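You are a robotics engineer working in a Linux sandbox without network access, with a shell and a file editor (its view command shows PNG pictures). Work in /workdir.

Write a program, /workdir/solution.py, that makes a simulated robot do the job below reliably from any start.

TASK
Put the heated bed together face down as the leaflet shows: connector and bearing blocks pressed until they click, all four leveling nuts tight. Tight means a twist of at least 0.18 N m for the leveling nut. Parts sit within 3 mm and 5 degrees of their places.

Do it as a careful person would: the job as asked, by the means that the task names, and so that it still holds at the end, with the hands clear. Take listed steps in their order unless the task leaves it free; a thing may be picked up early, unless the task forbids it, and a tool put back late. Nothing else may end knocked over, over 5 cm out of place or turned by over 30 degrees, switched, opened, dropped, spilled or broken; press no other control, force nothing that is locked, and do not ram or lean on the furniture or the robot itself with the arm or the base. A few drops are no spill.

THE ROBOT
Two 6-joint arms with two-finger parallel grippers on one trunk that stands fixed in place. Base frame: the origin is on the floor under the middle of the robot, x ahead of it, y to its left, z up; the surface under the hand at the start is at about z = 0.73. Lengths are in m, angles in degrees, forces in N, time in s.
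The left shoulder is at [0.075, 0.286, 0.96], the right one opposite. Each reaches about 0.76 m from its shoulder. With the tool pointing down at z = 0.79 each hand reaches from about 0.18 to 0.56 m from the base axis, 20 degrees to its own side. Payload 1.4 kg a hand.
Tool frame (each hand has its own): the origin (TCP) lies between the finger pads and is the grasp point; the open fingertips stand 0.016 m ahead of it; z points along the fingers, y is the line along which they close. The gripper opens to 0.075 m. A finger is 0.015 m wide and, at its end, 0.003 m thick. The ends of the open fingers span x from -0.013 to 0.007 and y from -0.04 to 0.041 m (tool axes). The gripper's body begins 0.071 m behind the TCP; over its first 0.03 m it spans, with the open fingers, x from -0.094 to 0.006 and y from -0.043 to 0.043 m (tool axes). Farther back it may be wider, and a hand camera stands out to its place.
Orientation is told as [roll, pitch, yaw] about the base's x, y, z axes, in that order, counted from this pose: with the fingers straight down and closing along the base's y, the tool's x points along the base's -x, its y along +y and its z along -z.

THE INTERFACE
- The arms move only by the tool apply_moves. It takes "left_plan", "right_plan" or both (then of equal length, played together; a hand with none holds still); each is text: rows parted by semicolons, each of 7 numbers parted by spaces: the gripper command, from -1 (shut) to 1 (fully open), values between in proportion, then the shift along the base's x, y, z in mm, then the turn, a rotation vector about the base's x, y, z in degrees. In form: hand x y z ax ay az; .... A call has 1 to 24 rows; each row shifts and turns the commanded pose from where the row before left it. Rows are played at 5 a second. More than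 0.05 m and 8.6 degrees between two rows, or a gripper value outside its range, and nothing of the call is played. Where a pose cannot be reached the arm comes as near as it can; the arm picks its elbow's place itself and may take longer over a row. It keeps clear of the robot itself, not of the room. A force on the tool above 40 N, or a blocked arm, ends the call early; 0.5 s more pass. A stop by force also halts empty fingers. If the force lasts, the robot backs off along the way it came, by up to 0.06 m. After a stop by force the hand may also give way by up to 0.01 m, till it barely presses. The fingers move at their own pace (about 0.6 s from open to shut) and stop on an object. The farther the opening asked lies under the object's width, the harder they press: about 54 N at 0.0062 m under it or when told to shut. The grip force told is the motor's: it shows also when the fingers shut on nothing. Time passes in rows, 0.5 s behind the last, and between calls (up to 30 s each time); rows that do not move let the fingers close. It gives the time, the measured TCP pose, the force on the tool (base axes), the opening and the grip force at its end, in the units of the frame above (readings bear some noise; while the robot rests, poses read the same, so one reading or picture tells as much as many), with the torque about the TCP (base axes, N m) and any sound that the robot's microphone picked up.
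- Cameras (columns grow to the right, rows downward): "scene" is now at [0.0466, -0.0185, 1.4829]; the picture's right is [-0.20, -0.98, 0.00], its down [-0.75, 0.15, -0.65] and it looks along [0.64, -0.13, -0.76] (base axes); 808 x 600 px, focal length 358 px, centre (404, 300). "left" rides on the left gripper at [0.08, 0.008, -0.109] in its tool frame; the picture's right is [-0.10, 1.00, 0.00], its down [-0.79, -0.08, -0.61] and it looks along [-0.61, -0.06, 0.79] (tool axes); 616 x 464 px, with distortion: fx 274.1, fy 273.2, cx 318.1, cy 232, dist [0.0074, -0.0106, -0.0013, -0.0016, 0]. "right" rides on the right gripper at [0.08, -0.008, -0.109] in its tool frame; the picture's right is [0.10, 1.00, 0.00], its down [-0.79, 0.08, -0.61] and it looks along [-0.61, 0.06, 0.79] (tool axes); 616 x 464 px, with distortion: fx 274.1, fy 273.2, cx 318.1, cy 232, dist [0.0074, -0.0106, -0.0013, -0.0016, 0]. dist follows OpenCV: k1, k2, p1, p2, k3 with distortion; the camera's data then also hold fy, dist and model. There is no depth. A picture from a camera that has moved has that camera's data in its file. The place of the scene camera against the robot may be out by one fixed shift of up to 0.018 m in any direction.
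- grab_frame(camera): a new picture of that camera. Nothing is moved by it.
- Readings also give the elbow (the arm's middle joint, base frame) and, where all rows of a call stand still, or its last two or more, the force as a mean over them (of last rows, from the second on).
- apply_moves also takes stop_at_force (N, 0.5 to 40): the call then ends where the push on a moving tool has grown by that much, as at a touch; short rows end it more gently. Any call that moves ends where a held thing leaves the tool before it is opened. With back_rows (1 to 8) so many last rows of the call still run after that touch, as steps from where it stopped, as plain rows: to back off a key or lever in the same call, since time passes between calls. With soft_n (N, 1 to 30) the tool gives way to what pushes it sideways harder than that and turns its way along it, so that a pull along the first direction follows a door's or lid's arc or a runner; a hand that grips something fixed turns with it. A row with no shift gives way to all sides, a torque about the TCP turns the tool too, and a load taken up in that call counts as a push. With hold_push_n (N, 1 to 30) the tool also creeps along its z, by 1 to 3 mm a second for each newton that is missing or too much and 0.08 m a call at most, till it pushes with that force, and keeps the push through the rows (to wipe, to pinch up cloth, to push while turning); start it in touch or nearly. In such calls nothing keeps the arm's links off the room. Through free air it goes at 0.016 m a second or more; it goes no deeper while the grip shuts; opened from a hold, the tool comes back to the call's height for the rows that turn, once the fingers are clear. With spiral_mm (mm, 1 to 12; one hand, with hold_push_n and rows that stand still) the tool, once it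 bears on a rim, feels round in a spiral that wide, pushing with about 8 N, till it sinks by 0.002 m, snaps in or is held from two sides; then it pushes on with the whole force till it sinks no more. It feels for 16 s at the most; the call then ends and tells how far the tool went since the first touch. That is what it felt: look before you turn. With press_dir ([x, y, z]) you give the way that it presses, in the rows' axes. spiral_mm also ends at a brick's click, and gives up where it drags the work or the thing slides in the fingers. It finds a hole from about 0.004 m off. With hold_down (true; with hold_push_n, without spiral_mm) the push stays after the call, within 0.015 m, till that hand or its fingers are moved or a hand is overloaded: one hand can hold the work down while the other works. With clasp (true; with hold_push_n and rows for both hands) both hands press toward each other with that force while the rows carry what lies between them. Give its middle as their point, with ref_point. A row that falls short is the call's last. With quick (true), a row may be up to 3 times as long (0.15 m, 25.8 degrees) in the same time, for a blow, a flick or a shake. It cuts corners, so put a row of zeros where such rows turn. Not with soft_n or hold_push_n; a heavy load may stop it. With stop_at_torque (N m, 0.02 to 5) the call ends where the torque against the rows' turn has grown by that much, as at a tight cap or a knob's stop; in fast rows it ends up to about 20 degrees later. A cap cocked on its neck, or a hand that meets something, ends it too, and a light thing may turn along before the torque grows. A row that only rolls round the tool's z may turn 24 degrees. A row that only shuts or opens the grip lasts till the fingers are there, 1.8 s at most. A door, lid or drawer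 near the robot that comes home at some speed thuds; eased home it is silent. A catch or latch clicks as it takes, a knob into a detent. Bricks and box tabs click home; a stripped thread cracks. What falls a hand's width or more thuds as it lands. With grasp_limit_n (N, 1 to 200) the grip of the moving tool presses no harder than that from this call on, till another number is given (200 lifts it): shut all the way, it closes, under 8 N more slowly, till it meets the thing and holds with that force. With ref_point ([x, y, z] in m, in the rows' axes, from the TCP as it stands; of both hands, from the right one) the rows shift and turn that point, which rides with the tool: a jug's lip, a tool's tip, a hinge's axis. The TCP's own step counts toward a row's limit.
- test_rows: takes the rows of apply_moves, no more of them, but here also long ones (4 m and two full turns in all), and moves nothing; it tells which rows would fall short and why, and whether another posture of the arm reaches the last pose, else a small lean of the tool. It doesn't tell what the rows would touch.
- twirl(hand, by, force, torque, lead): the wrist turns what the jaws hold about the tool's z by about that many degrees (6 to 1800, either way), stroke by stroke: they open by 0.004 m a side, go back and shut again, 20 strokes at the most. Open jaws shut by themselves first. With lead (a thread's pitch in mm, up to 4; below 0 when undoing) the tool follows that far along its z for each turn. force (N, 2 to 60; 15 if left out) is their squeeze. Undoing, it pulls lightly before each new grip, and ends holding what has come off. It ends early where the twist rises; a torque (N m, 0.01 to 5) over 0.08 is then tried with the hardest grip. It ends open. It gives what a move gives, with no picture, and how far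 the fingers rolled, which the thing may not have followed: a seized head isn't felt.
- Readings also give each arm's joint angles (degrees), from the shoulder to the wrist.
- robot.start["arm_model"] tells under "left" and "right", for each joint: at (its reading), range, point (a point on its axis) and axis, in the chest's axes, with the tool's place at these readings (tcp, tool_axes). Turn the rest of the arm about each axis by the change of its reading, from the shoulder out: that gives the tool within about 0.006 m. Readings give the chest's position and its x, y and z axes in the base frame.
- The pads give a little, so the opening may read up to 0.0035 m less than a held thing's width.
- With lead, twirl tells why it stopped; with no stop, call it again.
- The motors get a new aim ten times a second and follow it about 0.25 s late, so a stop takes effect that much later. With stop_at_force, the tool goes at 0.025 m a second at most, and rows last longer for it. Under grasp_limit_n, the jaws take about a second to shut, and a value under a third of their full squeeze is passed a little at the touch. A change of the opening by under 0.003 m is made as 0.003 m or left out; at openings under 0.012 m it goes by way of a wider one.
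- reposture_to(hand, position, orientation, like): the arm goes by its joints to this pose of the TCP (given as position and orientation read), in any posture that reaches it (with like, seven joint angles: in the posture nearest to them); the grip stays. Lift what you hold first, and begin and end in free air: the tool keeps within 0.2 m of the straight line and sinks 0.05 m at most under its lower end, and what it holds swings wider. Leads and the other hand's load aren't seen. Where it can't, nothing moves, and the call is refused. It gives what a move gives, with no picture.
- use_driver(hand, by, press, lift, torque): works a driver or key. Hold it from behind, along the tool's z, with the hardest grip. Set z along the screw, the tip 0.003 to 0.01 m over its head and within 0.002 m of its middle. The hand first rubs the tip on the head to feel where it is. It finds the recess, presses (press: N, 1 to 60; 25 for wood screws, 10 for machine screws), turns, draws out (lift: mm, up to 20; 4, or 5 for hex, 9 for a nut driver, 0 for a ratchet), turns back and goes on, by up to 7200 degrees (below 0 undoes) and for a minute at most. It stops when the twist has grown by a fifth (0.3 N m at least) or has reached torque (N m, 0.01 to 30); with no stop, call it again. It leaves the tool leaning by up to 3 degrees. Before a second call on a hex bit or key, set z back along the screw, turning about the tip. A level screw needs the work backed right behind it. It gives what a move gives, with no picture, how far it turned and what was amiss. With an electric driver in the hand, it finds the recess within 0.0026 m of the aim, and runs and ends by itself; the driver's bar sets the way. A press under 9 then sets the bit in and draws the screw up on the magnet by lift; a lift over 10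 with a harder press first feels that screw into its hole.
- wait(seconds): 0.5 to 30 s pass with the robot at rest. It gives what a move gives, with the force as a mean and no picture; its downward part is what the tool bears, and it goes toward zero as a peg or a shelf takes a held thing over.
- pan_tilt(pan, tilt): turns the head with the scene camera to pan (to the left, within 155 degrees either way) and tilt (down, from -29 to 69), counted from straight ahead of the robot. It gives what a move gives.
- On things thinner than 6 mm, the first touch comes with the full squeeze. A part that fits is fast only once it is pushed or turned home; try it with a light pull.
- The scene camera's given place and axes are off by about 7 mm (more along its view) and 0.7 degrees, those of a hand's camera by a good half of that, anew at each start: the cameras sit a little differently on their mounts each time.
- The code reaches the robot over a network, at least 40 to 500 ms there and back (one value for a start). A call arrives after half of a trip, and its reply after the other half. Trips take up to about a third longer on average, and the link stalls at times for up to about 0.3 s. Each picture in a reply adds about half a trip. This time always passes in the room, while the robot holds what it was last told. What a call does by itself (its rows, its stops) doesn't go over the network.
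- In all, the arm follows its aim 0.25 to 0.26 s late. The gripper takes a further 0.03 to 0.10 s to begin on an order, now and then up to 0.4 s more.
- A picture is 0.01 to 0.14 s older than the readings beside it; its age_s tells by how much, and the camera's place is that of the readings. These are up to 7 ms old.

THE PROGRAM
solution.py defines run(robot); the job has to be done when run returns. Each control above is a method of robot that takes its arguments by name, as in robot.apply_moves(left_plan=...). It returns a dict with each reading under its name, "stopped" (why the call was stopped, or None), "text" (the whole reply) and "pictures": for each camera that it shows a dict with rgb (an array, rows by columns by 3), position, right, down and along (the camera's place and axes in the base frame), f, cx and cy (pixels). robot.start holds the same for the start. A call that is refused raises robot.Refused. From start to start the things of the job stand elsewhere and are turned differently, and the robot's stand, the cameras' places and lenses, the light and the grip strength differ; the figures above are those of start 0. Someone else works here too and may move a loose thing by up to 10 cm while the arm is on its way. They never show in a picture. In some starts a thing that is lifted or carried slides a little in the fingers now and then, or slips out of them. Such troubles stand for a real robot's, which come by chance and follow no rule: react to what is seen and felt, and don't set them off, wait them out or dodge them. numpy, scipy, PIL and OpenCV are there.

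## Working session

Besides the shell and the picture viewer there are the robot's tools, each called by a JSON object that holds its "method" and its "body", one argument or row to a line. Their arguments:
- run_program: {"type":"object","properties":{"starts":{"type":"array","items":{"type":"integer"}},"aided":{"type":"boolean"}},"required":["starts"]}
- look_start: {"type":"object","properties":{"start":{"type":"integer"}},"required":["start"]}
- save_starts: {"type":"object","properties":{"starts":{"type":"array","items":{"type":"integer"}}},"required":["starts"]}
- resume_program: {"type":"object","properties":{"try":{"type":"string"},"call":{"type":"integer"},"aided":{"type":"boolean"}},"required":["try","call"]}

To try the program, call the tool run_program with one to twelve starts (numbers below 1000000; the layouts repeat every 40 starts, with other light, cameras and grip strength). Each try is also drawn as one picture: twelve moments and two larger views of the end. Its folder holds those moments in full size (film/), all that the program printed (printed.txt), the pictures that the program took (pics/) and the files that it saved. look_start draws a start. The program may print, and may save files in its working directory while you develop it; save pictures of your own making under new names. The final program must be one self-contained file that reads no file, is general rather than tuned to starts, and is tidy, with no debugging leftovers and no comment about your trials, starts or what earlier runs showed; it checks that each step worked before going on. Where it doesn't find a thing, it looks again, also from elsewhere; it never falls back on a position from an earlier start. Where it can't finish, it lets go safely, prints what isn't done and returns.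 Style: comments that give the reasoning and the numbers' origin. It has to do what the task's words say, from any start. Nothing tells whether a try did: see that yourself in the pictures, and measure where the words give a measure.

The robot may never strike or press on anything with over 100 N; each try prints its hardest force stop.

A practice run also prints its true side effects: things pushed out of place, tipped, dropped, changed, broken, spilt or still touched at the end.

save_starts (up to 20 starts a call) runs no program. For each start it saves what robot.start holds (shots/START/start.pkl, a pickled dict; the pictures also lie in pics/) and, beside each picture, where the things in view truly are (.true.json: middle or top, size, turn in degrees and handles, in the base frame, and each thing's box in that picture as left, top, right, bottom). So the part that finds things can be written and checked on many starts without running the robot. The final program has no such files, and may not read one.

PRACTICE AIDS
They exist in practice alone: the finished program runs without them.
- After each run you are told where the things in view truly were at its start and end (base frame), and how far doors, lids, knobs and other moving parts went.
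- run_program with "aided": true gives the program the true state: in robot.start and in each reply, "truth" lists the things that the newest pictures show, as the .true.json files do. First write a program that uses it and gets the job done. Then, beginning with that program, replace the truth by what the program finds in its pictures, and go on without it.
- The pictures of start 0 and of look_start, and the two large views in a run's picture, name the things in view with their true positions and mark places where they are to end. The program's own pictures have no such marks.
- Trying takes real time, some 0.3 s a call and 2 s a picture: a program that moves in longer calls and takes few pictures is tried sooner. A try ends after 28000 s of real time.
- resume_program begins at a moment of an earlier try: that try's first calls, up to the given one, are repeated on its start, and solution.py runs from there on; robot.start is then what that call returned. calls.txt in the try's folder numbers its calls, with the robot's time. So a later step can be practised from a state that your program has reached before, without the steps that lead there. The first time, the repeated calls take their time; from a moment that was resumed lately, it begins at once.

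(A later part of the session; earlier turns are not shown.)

```bash
cd /workdir; cat > tmp/mont.py <<'E'
import sys
from PIL import Image
def mont(files,out,cols=2,scale=1.0,crop=None):
    ims=[Image.open(f).convert('RGB') for f in files]
    if crop: ims=[m.crop(crop) for m in ims]
    ims=[m.resize((int(m.width*scale),int(m.height*scale)),Image.LANCZOS) for m in ims]
    w=max(m.width for m in ims);h=max(m.height for m in ims)
    W=Image.new('RGB',(w*cols,h*((len(ims)+cols-1)//cols)))
    for i,m in enumerate(ims): W.paste(m,((i%cols)*w,(i//cols)*h))
    W.save(out)
if __name__=='__main__':
    out=sys.argv[1];cols=int(sys.argv[2]);scale=float(sys.argv[3]);crop=None if sys.argv[4]=='-' else tuple(map(int,sys.argv[4].split(',')))
    mont(sys.argv[5:],out,cols,scale,crop)
E
P=runs/004_start8/pics; python3 tmp/mont.py tmp/a.png 2 1.4 - $P/005_left.png $P/007_left.png $P/010_left.png $P/012_left.png;  python3 tmp/mont.py tmp/b.png 2 1.4 - $P/018_left.png $P/020_left.png $P/022_left.png $P/026_left.png
```

```text
(no output)
```

View /workdir/tmp/a.png

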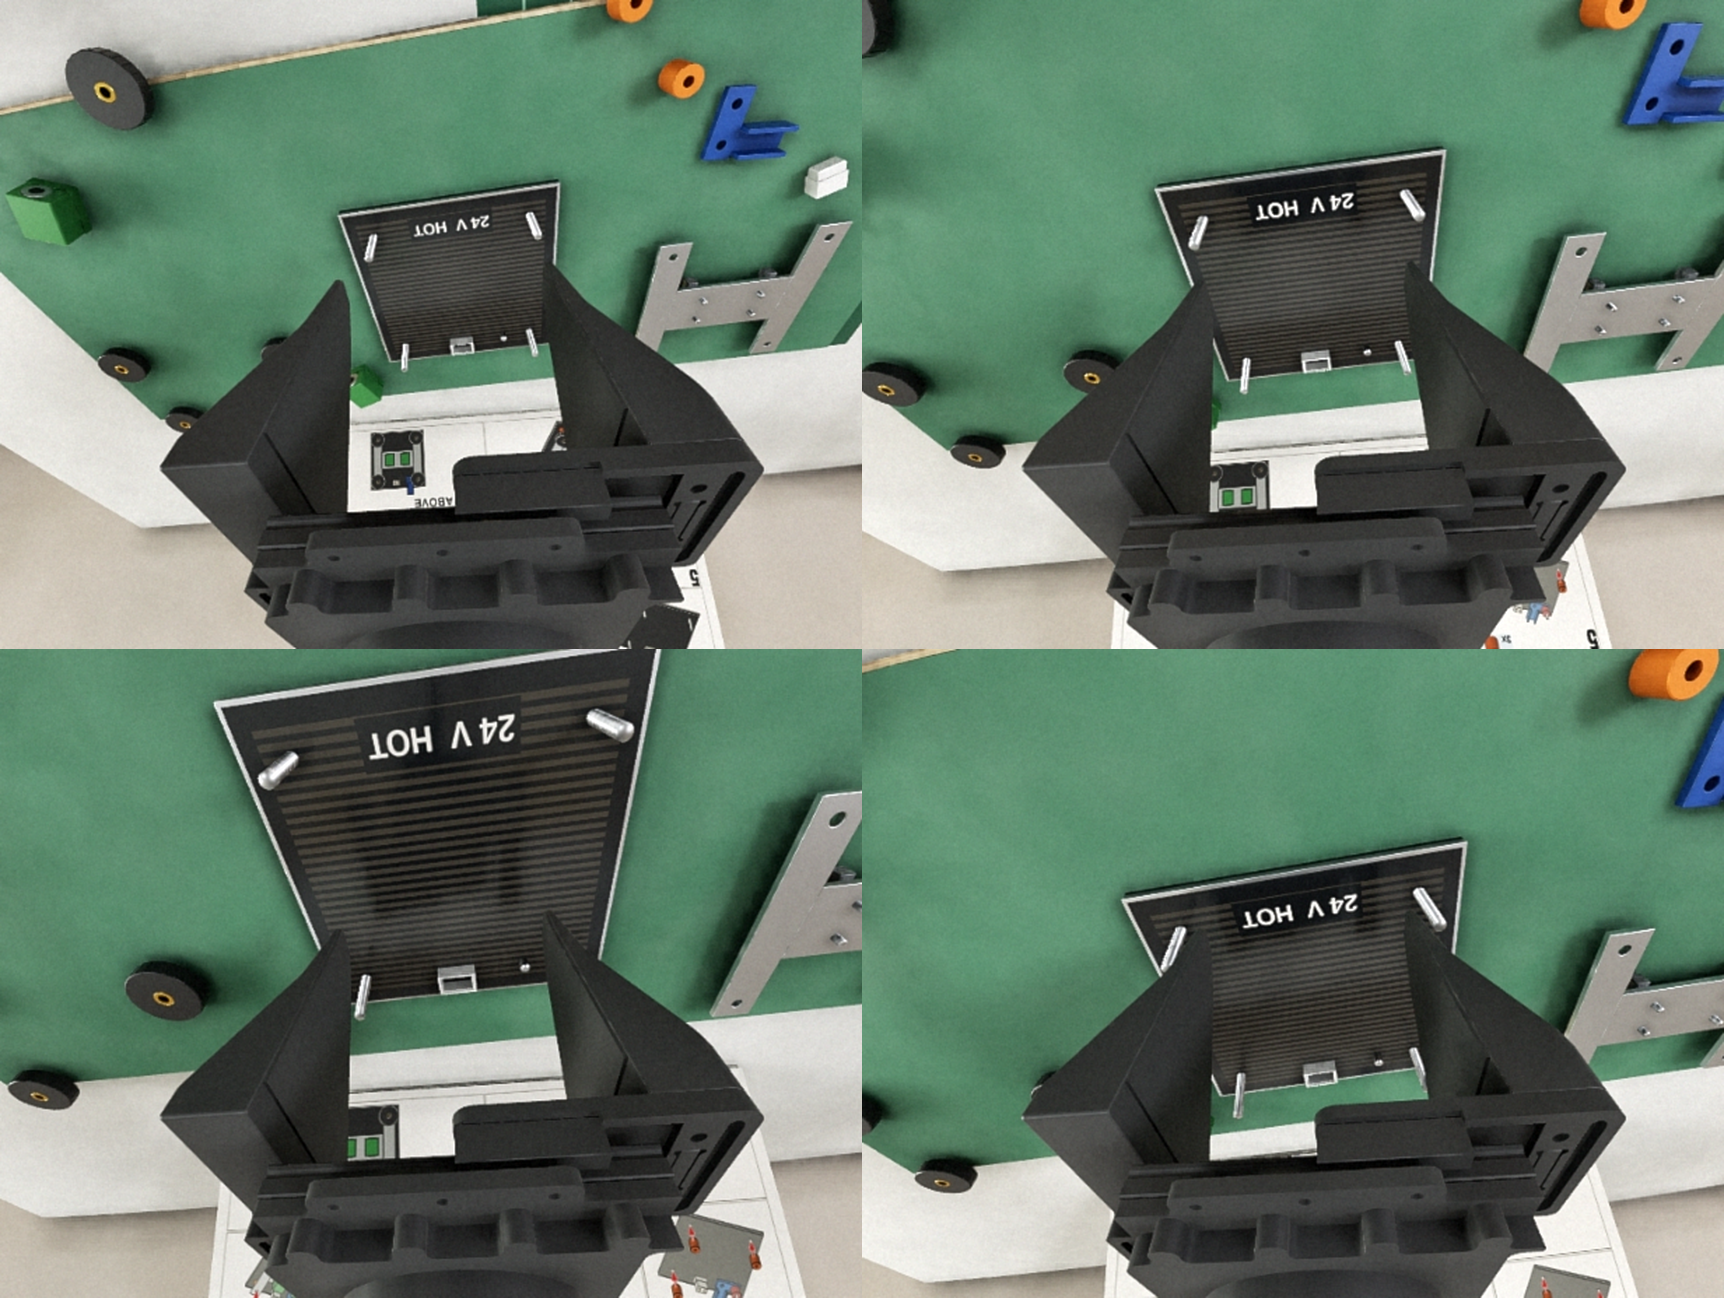

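View /workdir/tmp/b.png

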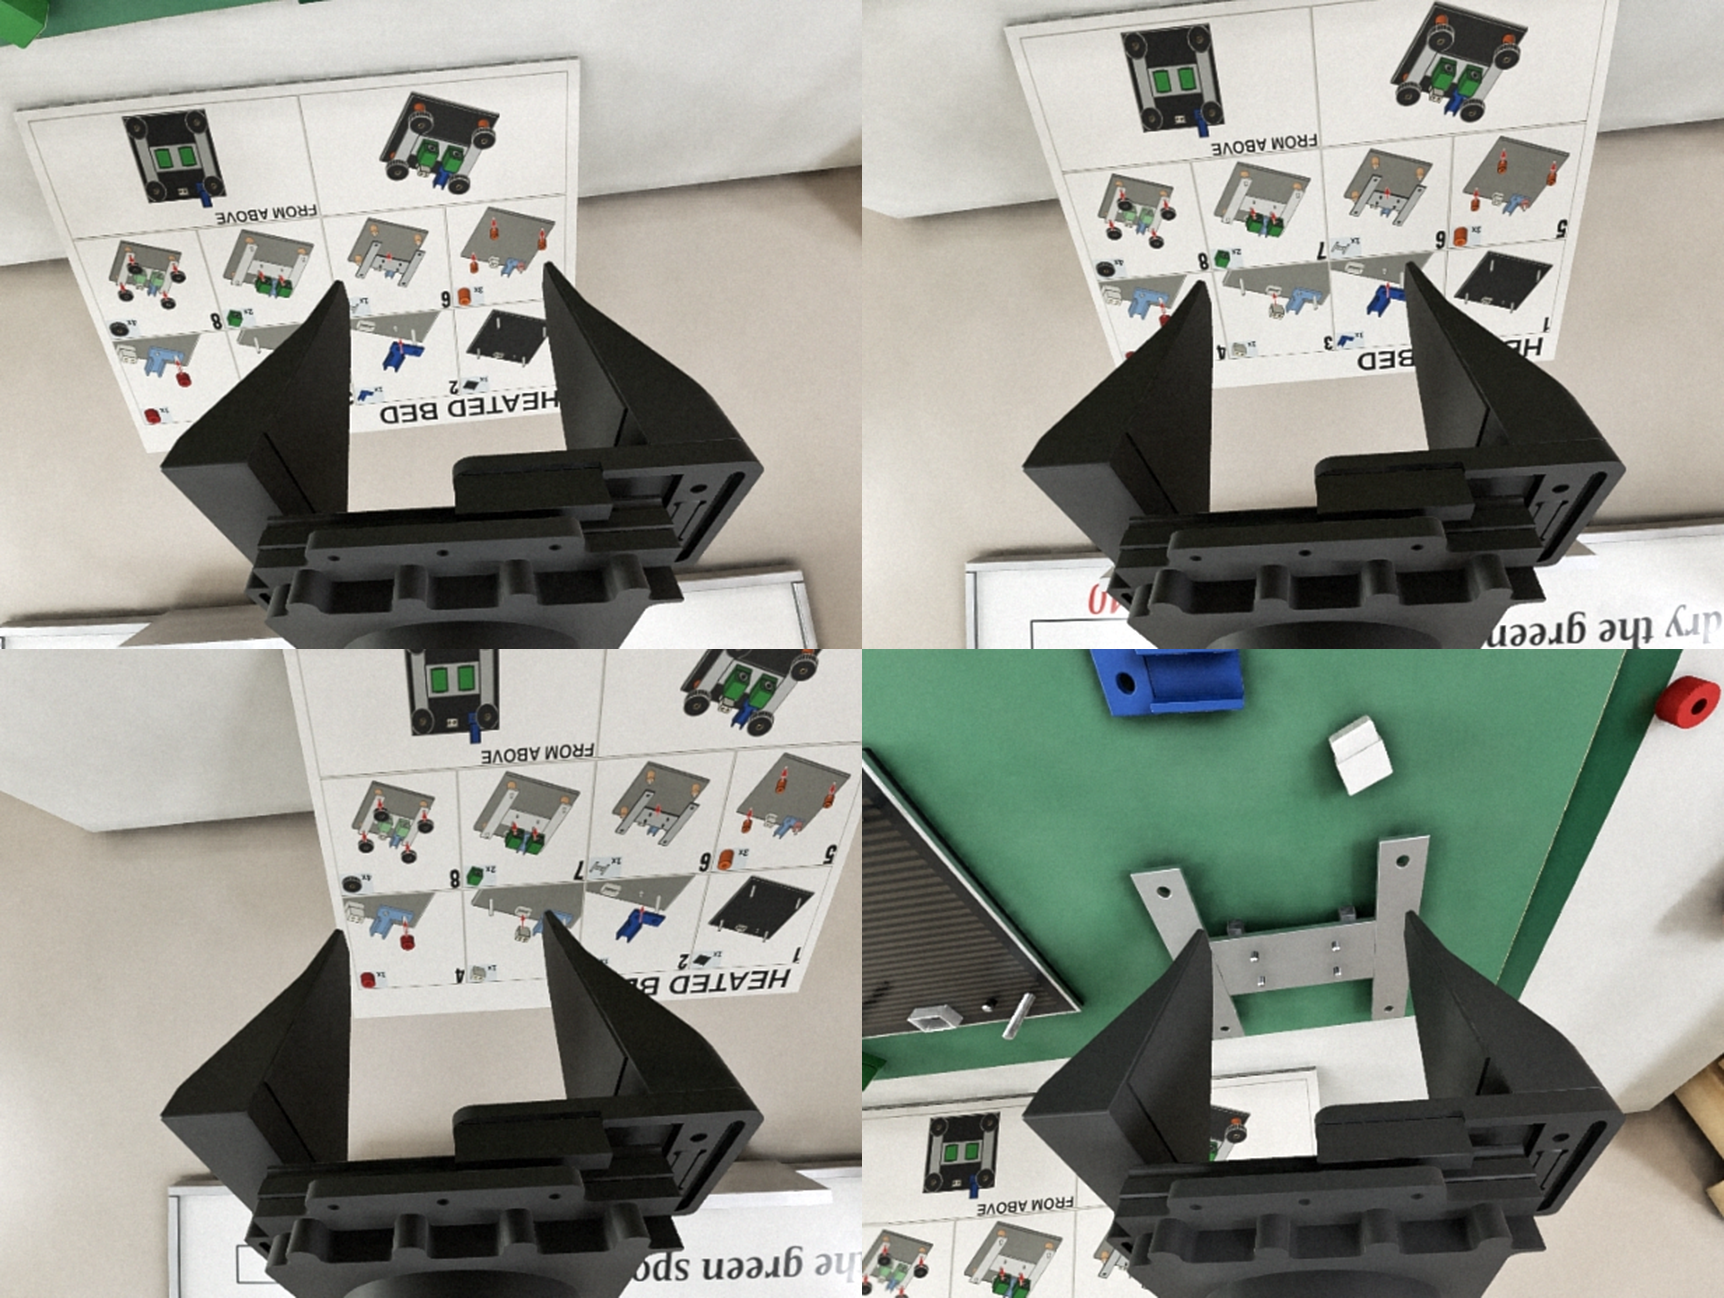

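```bash
cd /workdir; P=runs/004_start8/pics; python3 -c "
from PIL import Image
a=Image.open('$P/022_left.png').rotate(180).crop((0,190,400,464)).resize((1400,959),Image.LANCZOS); a.save('tmp/a.png')
"; python3 tmp/mont.py tmp/b.png 2 1.2 0,0,616,330 $P/030_left.png $P/033_left.png $P/035_left.png $P/039_right.png $P/041_right.png $P/028_left.png
```

```text
(no output)
```

View /workdir/tmp/a.png

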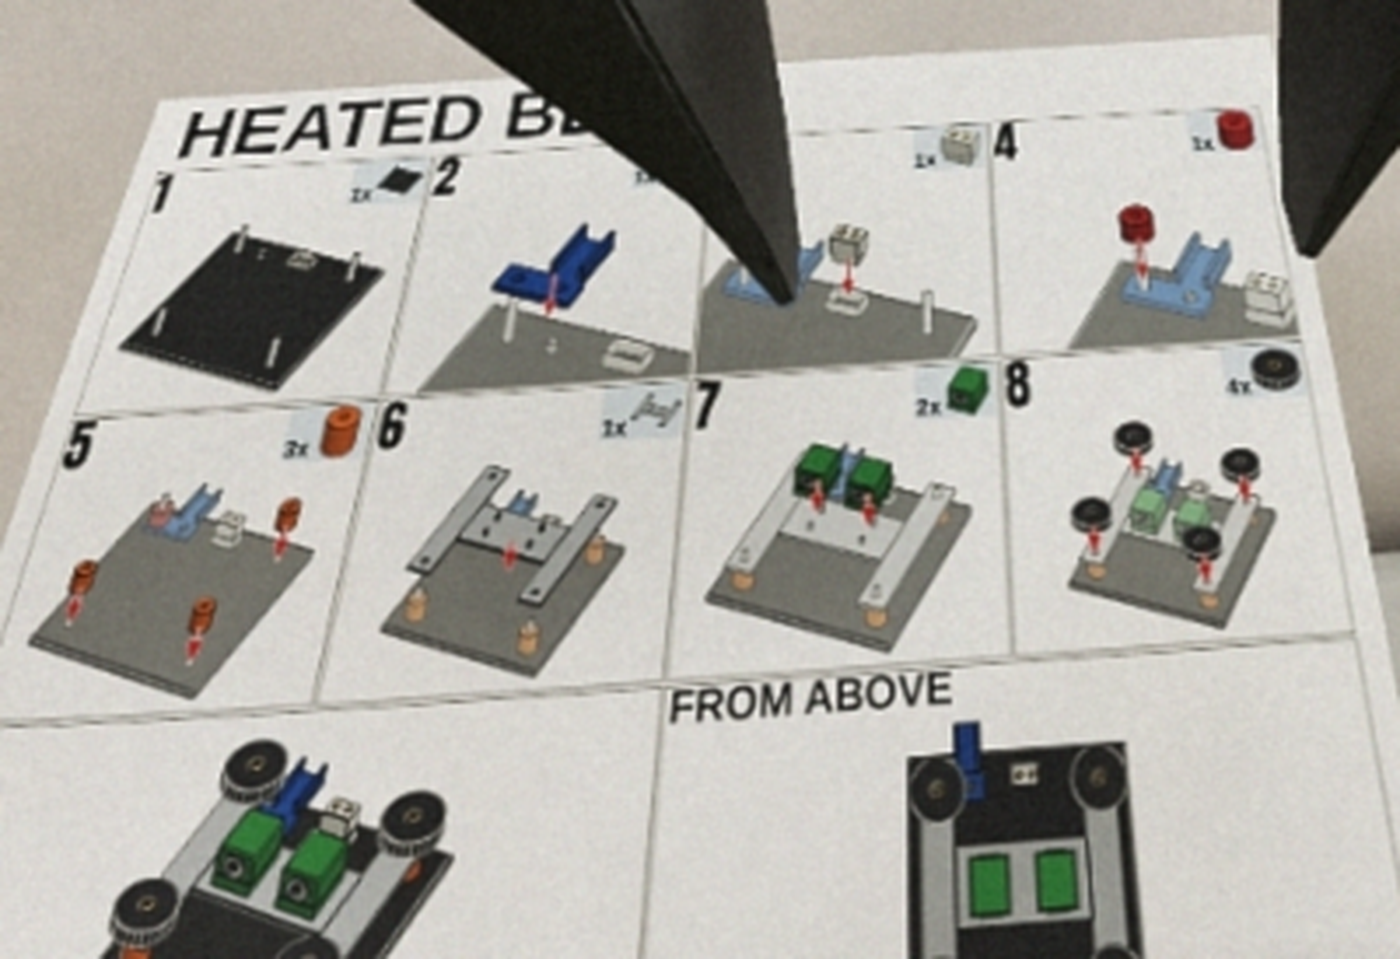

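View /workdir/tmp/b.png

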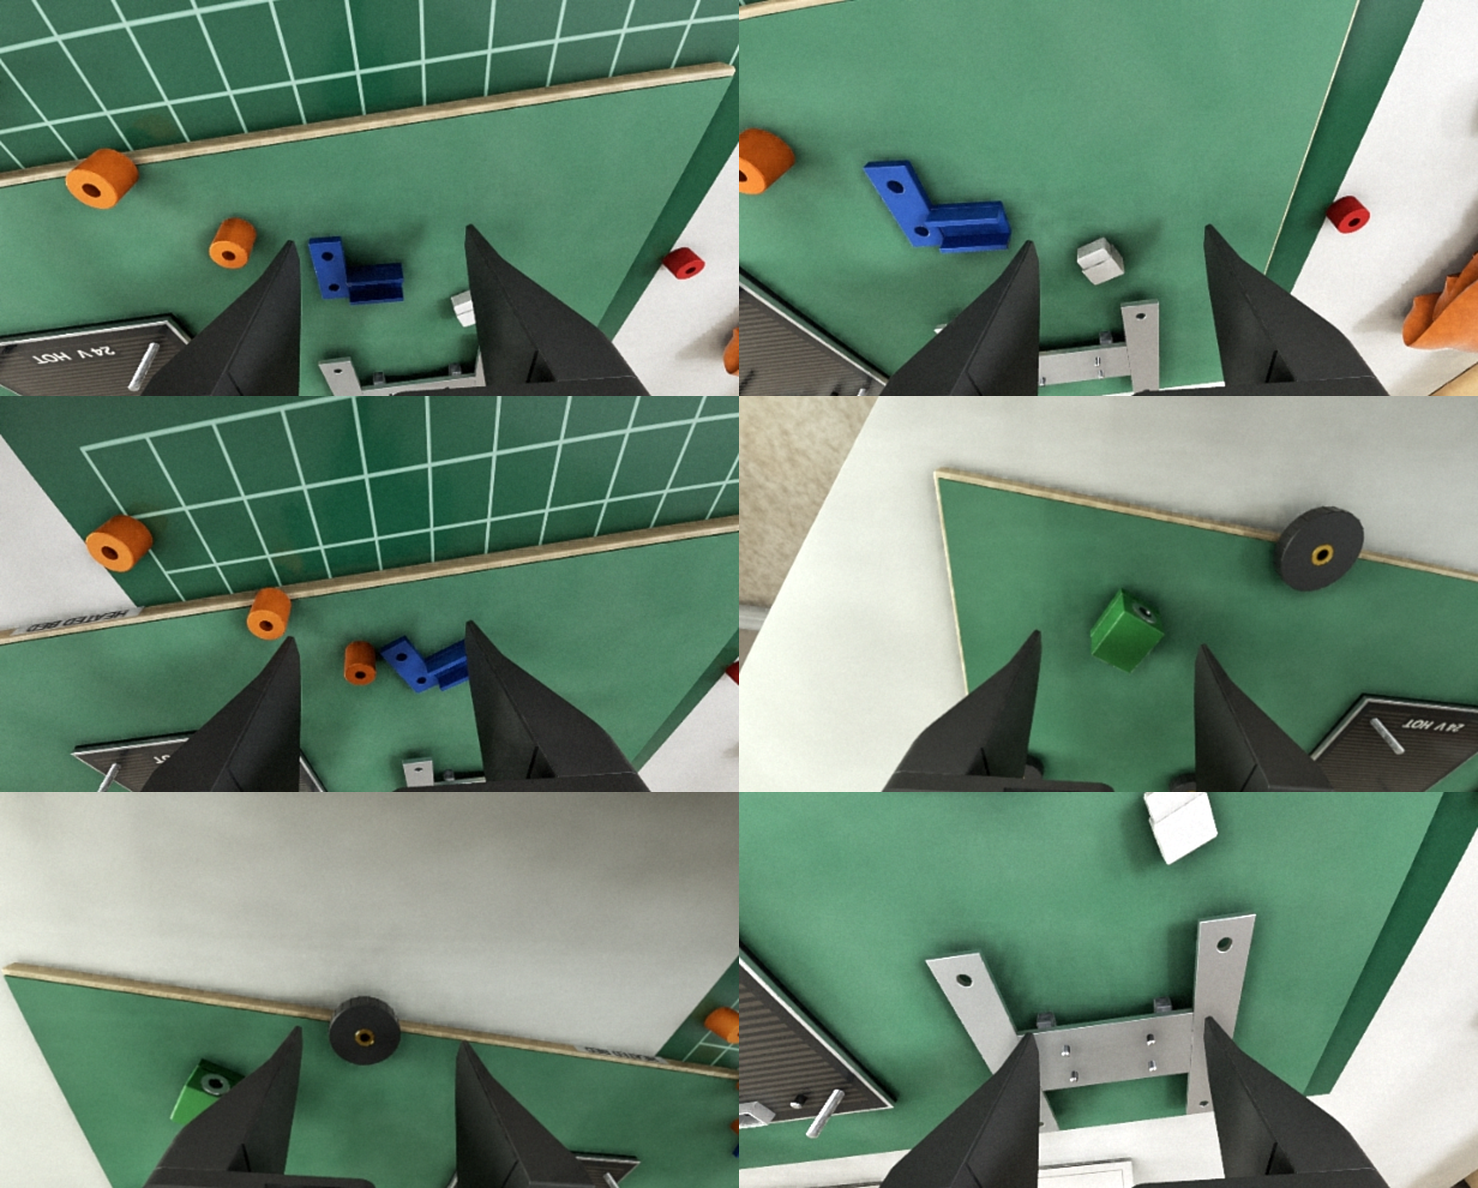

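```bash
cd /workdir
python3 - <<'E'
import pickle,numpy as np
np.set_printoptions(precision=5,suppress=True)
from scipy.spatial.transform import Rotation as Rot
for h in ('left','right'):
    out=[]
    for s in range(40):
        m=pickle.load(open(f'shots/{s}/start.pkl','rb'))['arm_model'][h]
        P=np.array(m['point']);A=np.array(m['axis']);q=np.array(m['at']);tcp=np.array(m['tcp']);T=np.array(m['tool_axes']).T
        # move to zero (j5=90)
        q0=np.array([0,0,0,90,90,90,0.])
        for j in (0,1,3,4,5,6):
            R=Rot.from_rotvec(A[j]/np.linalg.norm(A[j])*np.radians(q0[j]-q[j])).as_matrix()
            c=P[j].copy()
            P[j+1:]=(P[j+1:]-c)@R.T+c;A[j+1:]=A[j+1:]@R.T;tcp=R@(tcp-c)+c;T=R@T
        out.append(np.vstack([P,A,tcp,T.T]))
    print(h);print(np.hstack([np.mean(out,0),np.std(out,0)]))
E
```

```text
left
[[ 0.06     0.3     -0.0409   0.       0.       0.     ]
 [ 0.08     0.29997 -0.       0.00003  0.00003  0.     ]
 [ 0.08     0.29997 -0.       0.00003  0.00003  0.     ]
 [ 0.08     0.29998  0.26401  0.00003  0.00003  0.00003]
 [ 0.32501  0.29998  0.324    0.00003  0.00003  0.00003]
 [ 0.3645   0.3      0.25     0.00003  0.00003  0.00003]
 [ 0.325    0.3      0.21469  0.00003  0.00003  0.00003]
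 [ 0.       0.      -1.       0.       0.       0.     ]
 [ 0.       1.00001  0.       0.00006  0.00003  0.     ]
 [ 0.       0.       0.       0.       0.       0.     ]
 [ 0.       1.00001 -0.       0.00006  0.00003  0.     ]
 [ 0.       1.00001 -0.       0.00006  0.00003  0.     ]
 [ 1.00001 -0.      -0.00002  0.00003  0.00006  0.00009]
 [ 0.00001 -0.00001  0.99999  0.00008  0.00006  0.00003]
 [ 0.28101  0.3      0.0837   0.00003  0.00004  0.00004]
 [-1.00001 -0.      -0.       0.00003  0.00008  0.00009]
 [ 0.       1.       0.00002  0.00008  0.00003  0.00006]
 [-0.00001  0.00001 -0.99999  0.00008  0.00006  0.00003]]
right
[[ 0.06    -0.3     -0.0409   0.       0.       0.     ]
 [ 0.08    -0.29997 -0.       0.00003  0.00003  0.     ]
 [ 0.08    -0.29997 -0.       0.00003  0.00003  0.     ]
 [ 0.08    -0.29997  0.264    0.00003  0.00003  0.00003]
 [ 0.32501 -0.29998  0.324    0.00003  0.00003  0.00003]
 [ 0.3645  -0.3      0.25     0.00003  0.00003  0.00004]
 [ 0.325   -0.3      0.2147   0.00003  0.00003  0.00003]
 [ 0.       0.       1.       0.       0.       0.     ]
 [-0.00001  1.       0.       0.00006  0.00003  0.     ]
 [ 0.       0.       0.       0.       0.       0.     ]
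 [-0.00001  1.       0.       0.00006  0.00003  0.     ]
 [-0.00001  1.       0.       0.00006  0.00003  0.     ]
 [-1.00001 -0.00001 -0.00001  0.00003  0.00006  0.00011]
 [ 0.00001 -0.00001 -1.       0.0001   0.00006  0.00003]
 [ 0.281   -0.3      0.0837   0.00003  0.00003  0.00004]
 [-1.      -0.00001 -0.00001  0.00003  0.00007  0.0001 ]
 [-0.00001  1.       0.       0.00008  0.00003  0.00007]
 [ 0.00001 -0.00001 -1.       0.0001   0.00006  0.00003]]
```

```bash
cd /workdir; mkdir -p dev; cat > dev/kin.py <<'E'
import numpy as np
from scipy.spatial.transform import Rotation as Rot
R0=np.diag([-1.,1,-1])
def Rx(a): c,s=np.cos(a),np.sin(a); return np.array([[1,0,0],[0,c,-s],[0,s,c]])
def Ry(a): c,s=np.cos(a),np.sin(a); return np.array([[c,0,s],[0,1,0],[-s,0,c]])
def Rz(a): c,s=np.cos(a),np.sin(a); return np.array([[c,-s,0],[s,c,0],[0,0,1]])
rad=np.radians; deg=np.degrees
def ori(r,p,y): return Rz(rad(y))@Ry(rad(p))@Rx(rad(r))@R0
def rv(R): return Rot.from_matrix(R).as_rotvec()
BASE={'left':np.array([.06,.3,.96]),'right':np.array([.06,-.3,.96])}
TCP=np.array([.044,0,.1663]); L1=.264; L2=np.hypot(.245,.06); A2=np.arctan2(.06,.245)
LO=rad([-148,-88,2,-88,-88,-118]); HI=rad([148,118,175,88,88,118])
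def fk(h,q,jac=False):
    A=Rz(q[0]); s=BASE[h]+A@[.02,0,0]
    e=s+A@Ry(q[1])@[0,0,L1]; f=e+A@Ry(q[1]+q[2]-A2)@[0,0,L2]
    B=A@Ry(q[1]+q[2]+q[3]-np.pi); w=f+B@[0,0,-.074]
    C=B@Rx(q[4]); R=C@Rz(q[5])@R0; p=w+R@TCP
    if not jac: return p,R
    ax=np.array([[0,0,1],A[:,1],A[:,1],A[:,1],B[:,0],C[:,2]]); pt=np.array([BASE[h],s,e,f,w,w])
    return p,R,np.vstack([np.cross(ax,p-pt).T,ax.T])
def ik(h,p,R):
    w=p-R@TCP-BASE[h]; a=np.arctan2(w[1],w[0])
    phi,b,c=Rot.from_matrix(Rz(-a)@R@R0).as_euler('YXZ')
    r=np.hypot(w[0],w[1])-.02+.074*np.sin(phi); z=w[2]+.074*np.cos(phi)
    k=(r*r+z*z-L1*L1-L2*L2)/(2*L1*L2)
    if abs(k)>1: return None
    e=np.arccos(k); j2=np.arctan2(r,z)-np.arctan2(L2*np.sin(e),L1+L2*np.cos(e)); j3=e+A2
    return np.array([a,j2,j3,phi+np.pi-j2-j3,b,c])
def joints(h,r):
    j=rad(np.array(r[h+'_joint angles'])); s=1 if h=='right' else -1
    return np.array([s*j[0],j[1],j[3],j[4],-s*(j[5]-np.pi/2),-s*j[6]])
def ok(h,p,R,m=rad(3)):
    q=ik(h,np.array(p),R)
    return q is not None and q[2]>rad(28) and (q>LO+m).all() and (q<HI-m).all()
def pose(h,r): return np.array(r[h+'_position']),ori(*r[h+'_orientation'])
E
cat > dev/bot0.py <<'E'
from kin import *
import pickle,time
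class Bot:
    def __init__(s,robot):
        s.r=robot; s.last=robot.start; s.cmd={}; s.g={'left':1,'right':1}; s.log=[]; s.mv=[]
        for h in ('left','right'): s.cmd[h]=pose(h,s.last)
    def rows(s,h,poses,**kw):
        out=[]
        for p,R in poses:
            p0,Ra=s.cmd[h]; d=np.array(p)-p0; w=deg(rv(R@Ra.T)); s.cmd[h]=(np.array(p),R)
            out.append(' '.join(f'{v:.4f}' for v in [s.g[h],*(d*1000),*w]))
        for i in range(0,len(out),24):
            s.last=s.r.apply_moves(**{h+'_plan':';'.join(out[i:i+24])},**kw)
        s.mv.append((h,s.cmd[h],{k:v for k,v in s.last.items() if k!='pictures'}))
        return s.last
    def go(s,h,p,R,hold=0,quiet=False,**kw):
        p=np.array(p,float)
        if not ok(h,p,R): print('UNREACHABLE',h,p); return False
        p0,Ra=s.cmd[h]; d=p-p0; w=rv(R@Ra.T)
        n=int(max(1,np.ceil(np.linalg.norm(d)/.03),np.ceil(deg(np.linalg.norm(w))/7)))
        s.rows(h,[(p0+d*i/n,Rot.from_rotvec(w*i/n).as_matrix()@Ra) for i in range(1,n+1)]+[(p,R)]*hold,**kw)
        q,Q=pose(h,s.last)
        if not quiet: print(h,'go',np.round(p,3),'err',np.round((q-p)*1000,1),np.round(deg(rv(Q@R.T)),1),'F',s.last[h+'_force'],s.last['stopped'])
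        return True
    def shot(s,c,tag=''):
        r=s.r.grab_frame(camera=c)
        s.log.append((tag,c,r['pictures'][c],r.get('truth'),{k:v for k,v in s.last.items() if k!='pictures'},dict(s.cmd)))
        return r
    def save(s): pickle.dump((s.log,s.mv),open('log.pkl','wb'))
E
cat > solution.py <<'E'
import sys; sys.path.insert(0,'/workdir/dev')
from bot0 import *
def run(robot):
    b=Bot(robot); rng=np.random.default_rng(0)
    b.go('left',[.25,.4,.95],ori(0,0,0))
    h='right'; c=np.array([.42,-.08,.85]); R=ori(0,0,30)
    b.go(h,c,R,hold=3); print(b.last['text'])
    q0=ik(h,c,R)
    for j in range(6):
        for d in list(np.arange(.25,2.1,.25)*(1 if j<3 else 2))+list(np.arange(1.75,-2.1,-.25)*(1 if j<3 else 2))+[0]:
            q=q0.copy(); q[j]+=rad(d)
            b.rows(h,[fk(h,q)]*3)
    for k in range(60):
        q=q0+rad(rng.uniform(-1,1,6)*[4,4,4,6,6,8])
        b.go(h,*fk(h,q),hold=3,quiet=True)
    r=robot.wait(seconds=5); print(b.last['text'],r['text'])
    print(robot.test_rows(right_plan='1 400 0 0 0 0 0')['text'])
    print(robot.apply_moves(right_plan=';'.join(['1 30 0 0 0 0 0']*8))['text'])
    print(robot.reposture_to(hand=h,position=list(c),orientation=[0,0,30])['text'])
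    print(robot.apply_moves(right_plan=';'.join(['1 0 0 0 0 0 0']*3))['text'])
    b.save()
E
```

```text
(no output)
```

{"method": "run_program", "body": {
  "starts": [8]
}}

```text
start 8: the program ran to its end; ended at 287 s after 217 calls; force stops 0; side effects: none; picture: runs/005_start8/film.png
truly, at the start (base frame, m): heated bed plate middle [0.455, 0.05, 0.76], turned -90.0 degrees; strain relief middle [0.362, 0.24, 0.748], turned -4.0 degrees; tall bed spacer middle [0.256, 0.102, 0.739], turned -66.0 degrees; tall bed spacer middle [0.292, 0.153, 0.751], turned 81.0 degrees; short bed spacer middle [0.402, 0.436, 0.736], turned 50.0 degrees; tall bed spacer middle [0.33, 0.187, 0.751], turned -173.0 degrees; bed carriage middle [0.502, 0.265, 0.756], turned -90.0 degrees; heater connector middle [0.403, 0.301, 0.748], turned 112.0 degrees; linear bearing block middle [0.554, -0.057, 0.754], turned 113.0 degrees; linear bearing block middle [0.348, -0.206, 0.754], turned -113.0 degrees; leveling nut middle [0.504, -0.116, 0.748], turned 14.0 degrees; leveling nut middle [0.493, -0.264, 0.748], turned -154.0 degrees; leveling nut middle [0.291, -0.122, 0.748], turned -163.0 degrees; leveling nut middle [0.583, -0.259, 0.748], turned 112.0 degrees; green work board middle [0.44, 0.05, 0.74], turned -90.0 degrees; orange cloth middle [0.428, 0.566, 0.748], its own corners [[0.534, 0.589, 0.731], [0.427, 0.596, 0.731], [0.362, 0.496, 0.744], [0.47, 0.621, 0.732]], 25% lying open
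truly, at the end (base frame, m): heated bed plate middle [0.455, 0.05, 0.76], turned -90.0 degrees; strain relief middle [0.362, 0.24, 0.748], turned -4.0 degrees; tall bed spacer middle [0.256, 0.102, 0.739], turned -66.0 degrees; tall bed spacer middle [0.292, 0.153, 0.751], turned 81.0 degrees; short bed spacer middle [0.402, 0.436, 0.736], turned 50.0 degrees; tall bed spacer middle [0.33, 0.187, 0.751], turned -173.0 degrees; bed carriage middle [0.502, 0.265, 0.756], turned -90.0 degrees; heater connector middle [0.403, 0.301, 0.748], turned 112.0 degrees; linear bearing block middle [0.554, -0.057, 0.754], turned 113.0 degrees; linear bearing block middle [0.348, -0.206, 0.754], turned -113.0 degrees; leveling nut middle [0.504, -0.116, 0.748], turned 14.0 degrees; leveling nut middle [0.493, -0.264, 0.748], turned -154.0 degrees; leveling nut middle [0.291, -0.122, 0.748], turned -163.0 degrees; leveling nut middle [0.583, -0.259, 0.748], turned 112.0 degrees; green work board middle [0.44, 0.05, 0.74], turned -90.0 degrees; orange cloth middle [0.428, 0.566, 0.748], its own corners [[0.534, 0.589, 0.731], [0.427, 0.596, 0.731], [0.362, 0.496, 0.744], [0.47, 0.621, 0.732]], 25% lying open
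n: [0.2487, 0.4002, 0.9497]
left_orientation: [-0.1, 0.3, 0.2]
left_force: [1.0, -0.6, 0.3]
left_wrist_torque: [-0.01, -0.02, 0.0]
left_opening: 0.0752
left_grip_force: 0.0
left_joint angles: [-23.3, -3.3, 0.0, 114.8, 68.8, 90.1, -23.1]
left_elbow: [0.0641, 0.3019, 1.2239]
right_position: [0.4695, -0.112, 0.859]
right_orientation: [-2.1, 4.3, 22.3]
right_force: [-0.8, -0.8, 0.1]
right_wrist_torque: [0.0, -0.01, -0.06]
right_opening: 0.0752
right_grip_force: 0.1
right_joint angles: [25.1, 66.7, 0.0, 30.0, 87.7, 91.9, 2.8]
right_elbow: [0.2981, -0.189, 1.0639]
right hand out of reach, approached as far as the arm can: row 3 (row 3: joint 4 at its end (1 is at the shoulder); short by 0.03 m and 0.0 degrees)
right joints allow a turn about the tool's z of: [120.0, -120.0]
chest position: [0.0001, 0.0001, 0.9602]
chest axes: [[1.0, 0.0, 0.0], [0.0, 1.0, 0.0], [0.0, 0.0, 1.0]]
head pan, tilt: [7.8, 60.9]
time: 286.0
left_position: [0.2487, 0.4002, 0.9497]
left_orientation: [-0.1, 0.3, 0.2]
left_force: [0.4, -0.5, 0.1]
left_wrist_torque: [0.03, 0.03, 0.02]
left_opening: 0.0752
left_grip_force: 0.1
left_joint angles: [-23.3, -3.3, 0.0, 114.8, 68.8, 90.0, -23.1]
left_elbow: [0.0641, 0.3019, 1.2239]
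right_position: [0.4154, -0.0835, 0.8474]
right_orientation: [-0.6, 2.0, 29.3]
right_force: [3.0, 0.9, -0.7]
right_wrist_torque: [-0.03, 0.05, -0.04]
right_opening: 0.0752
right_grip_force: 0.0
right_joint angles: [31.3, 49.4, 0.0, 64.8, 67.8, 90.6, 2.0]
right_elbow: [0.248, -0.1852, 1.1319]
chest position: [0.0001, 0.0001, 0.9602]
chest axes: [[1.0, 0.0, 0.0], [0.0, 1.0, 0.0], [0.0, 0.0, 1.0]]
head pan, tilt: [7.8, 60.9]
time: 287.1
left_position: [0.2487, 0.4001, 0.9497]
left_orientation: [-0.1, 0.3, 0.2]
left_force: [0.6, 1.2, 0.1]
left_mean force: [0.03, 0.01, -0.01]
left_wrist_torque: [0.01, 0.04, 0.02]
left_opening: 0.0752
left_grip_force: 0.0
left_joint angles: [-23.3, -3.3, 0.0, 114.8, 68.8, 90.0, -23.1]
left_elbow: [0.0641, 0.3019, 1.2239]
right_position: [0.4127, -0.0847, 0.8399]
right_orientation: [-0.6, 2.2, 29.4]
right_force: [-0.4, -0.7, -0.3]
right_mean force: [-0.22, 0.02, -1.06]
right_wrist_torque: [-0.03, 0.03, -0.04]
right_opening: 0.0752
right_grip_force: 0.0
right_joint angles: [31.4, 49.3, 0.0, 66.8, 66.1, 90.5, 2.0]
right_elbow: [0.248, -0.1852, 1.1319]
right joints allow a turn about the tool's z of: [120.0, -120.0]
chest position: [0.0001, 0.0001, 0.9602]
chest axes: [[1.0, 0.0, 0.0], [0.0, 1.0, 0.0], [0.0, 0.0, 1.0]]
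head pan, tilt: [7.8, 60.9]
```

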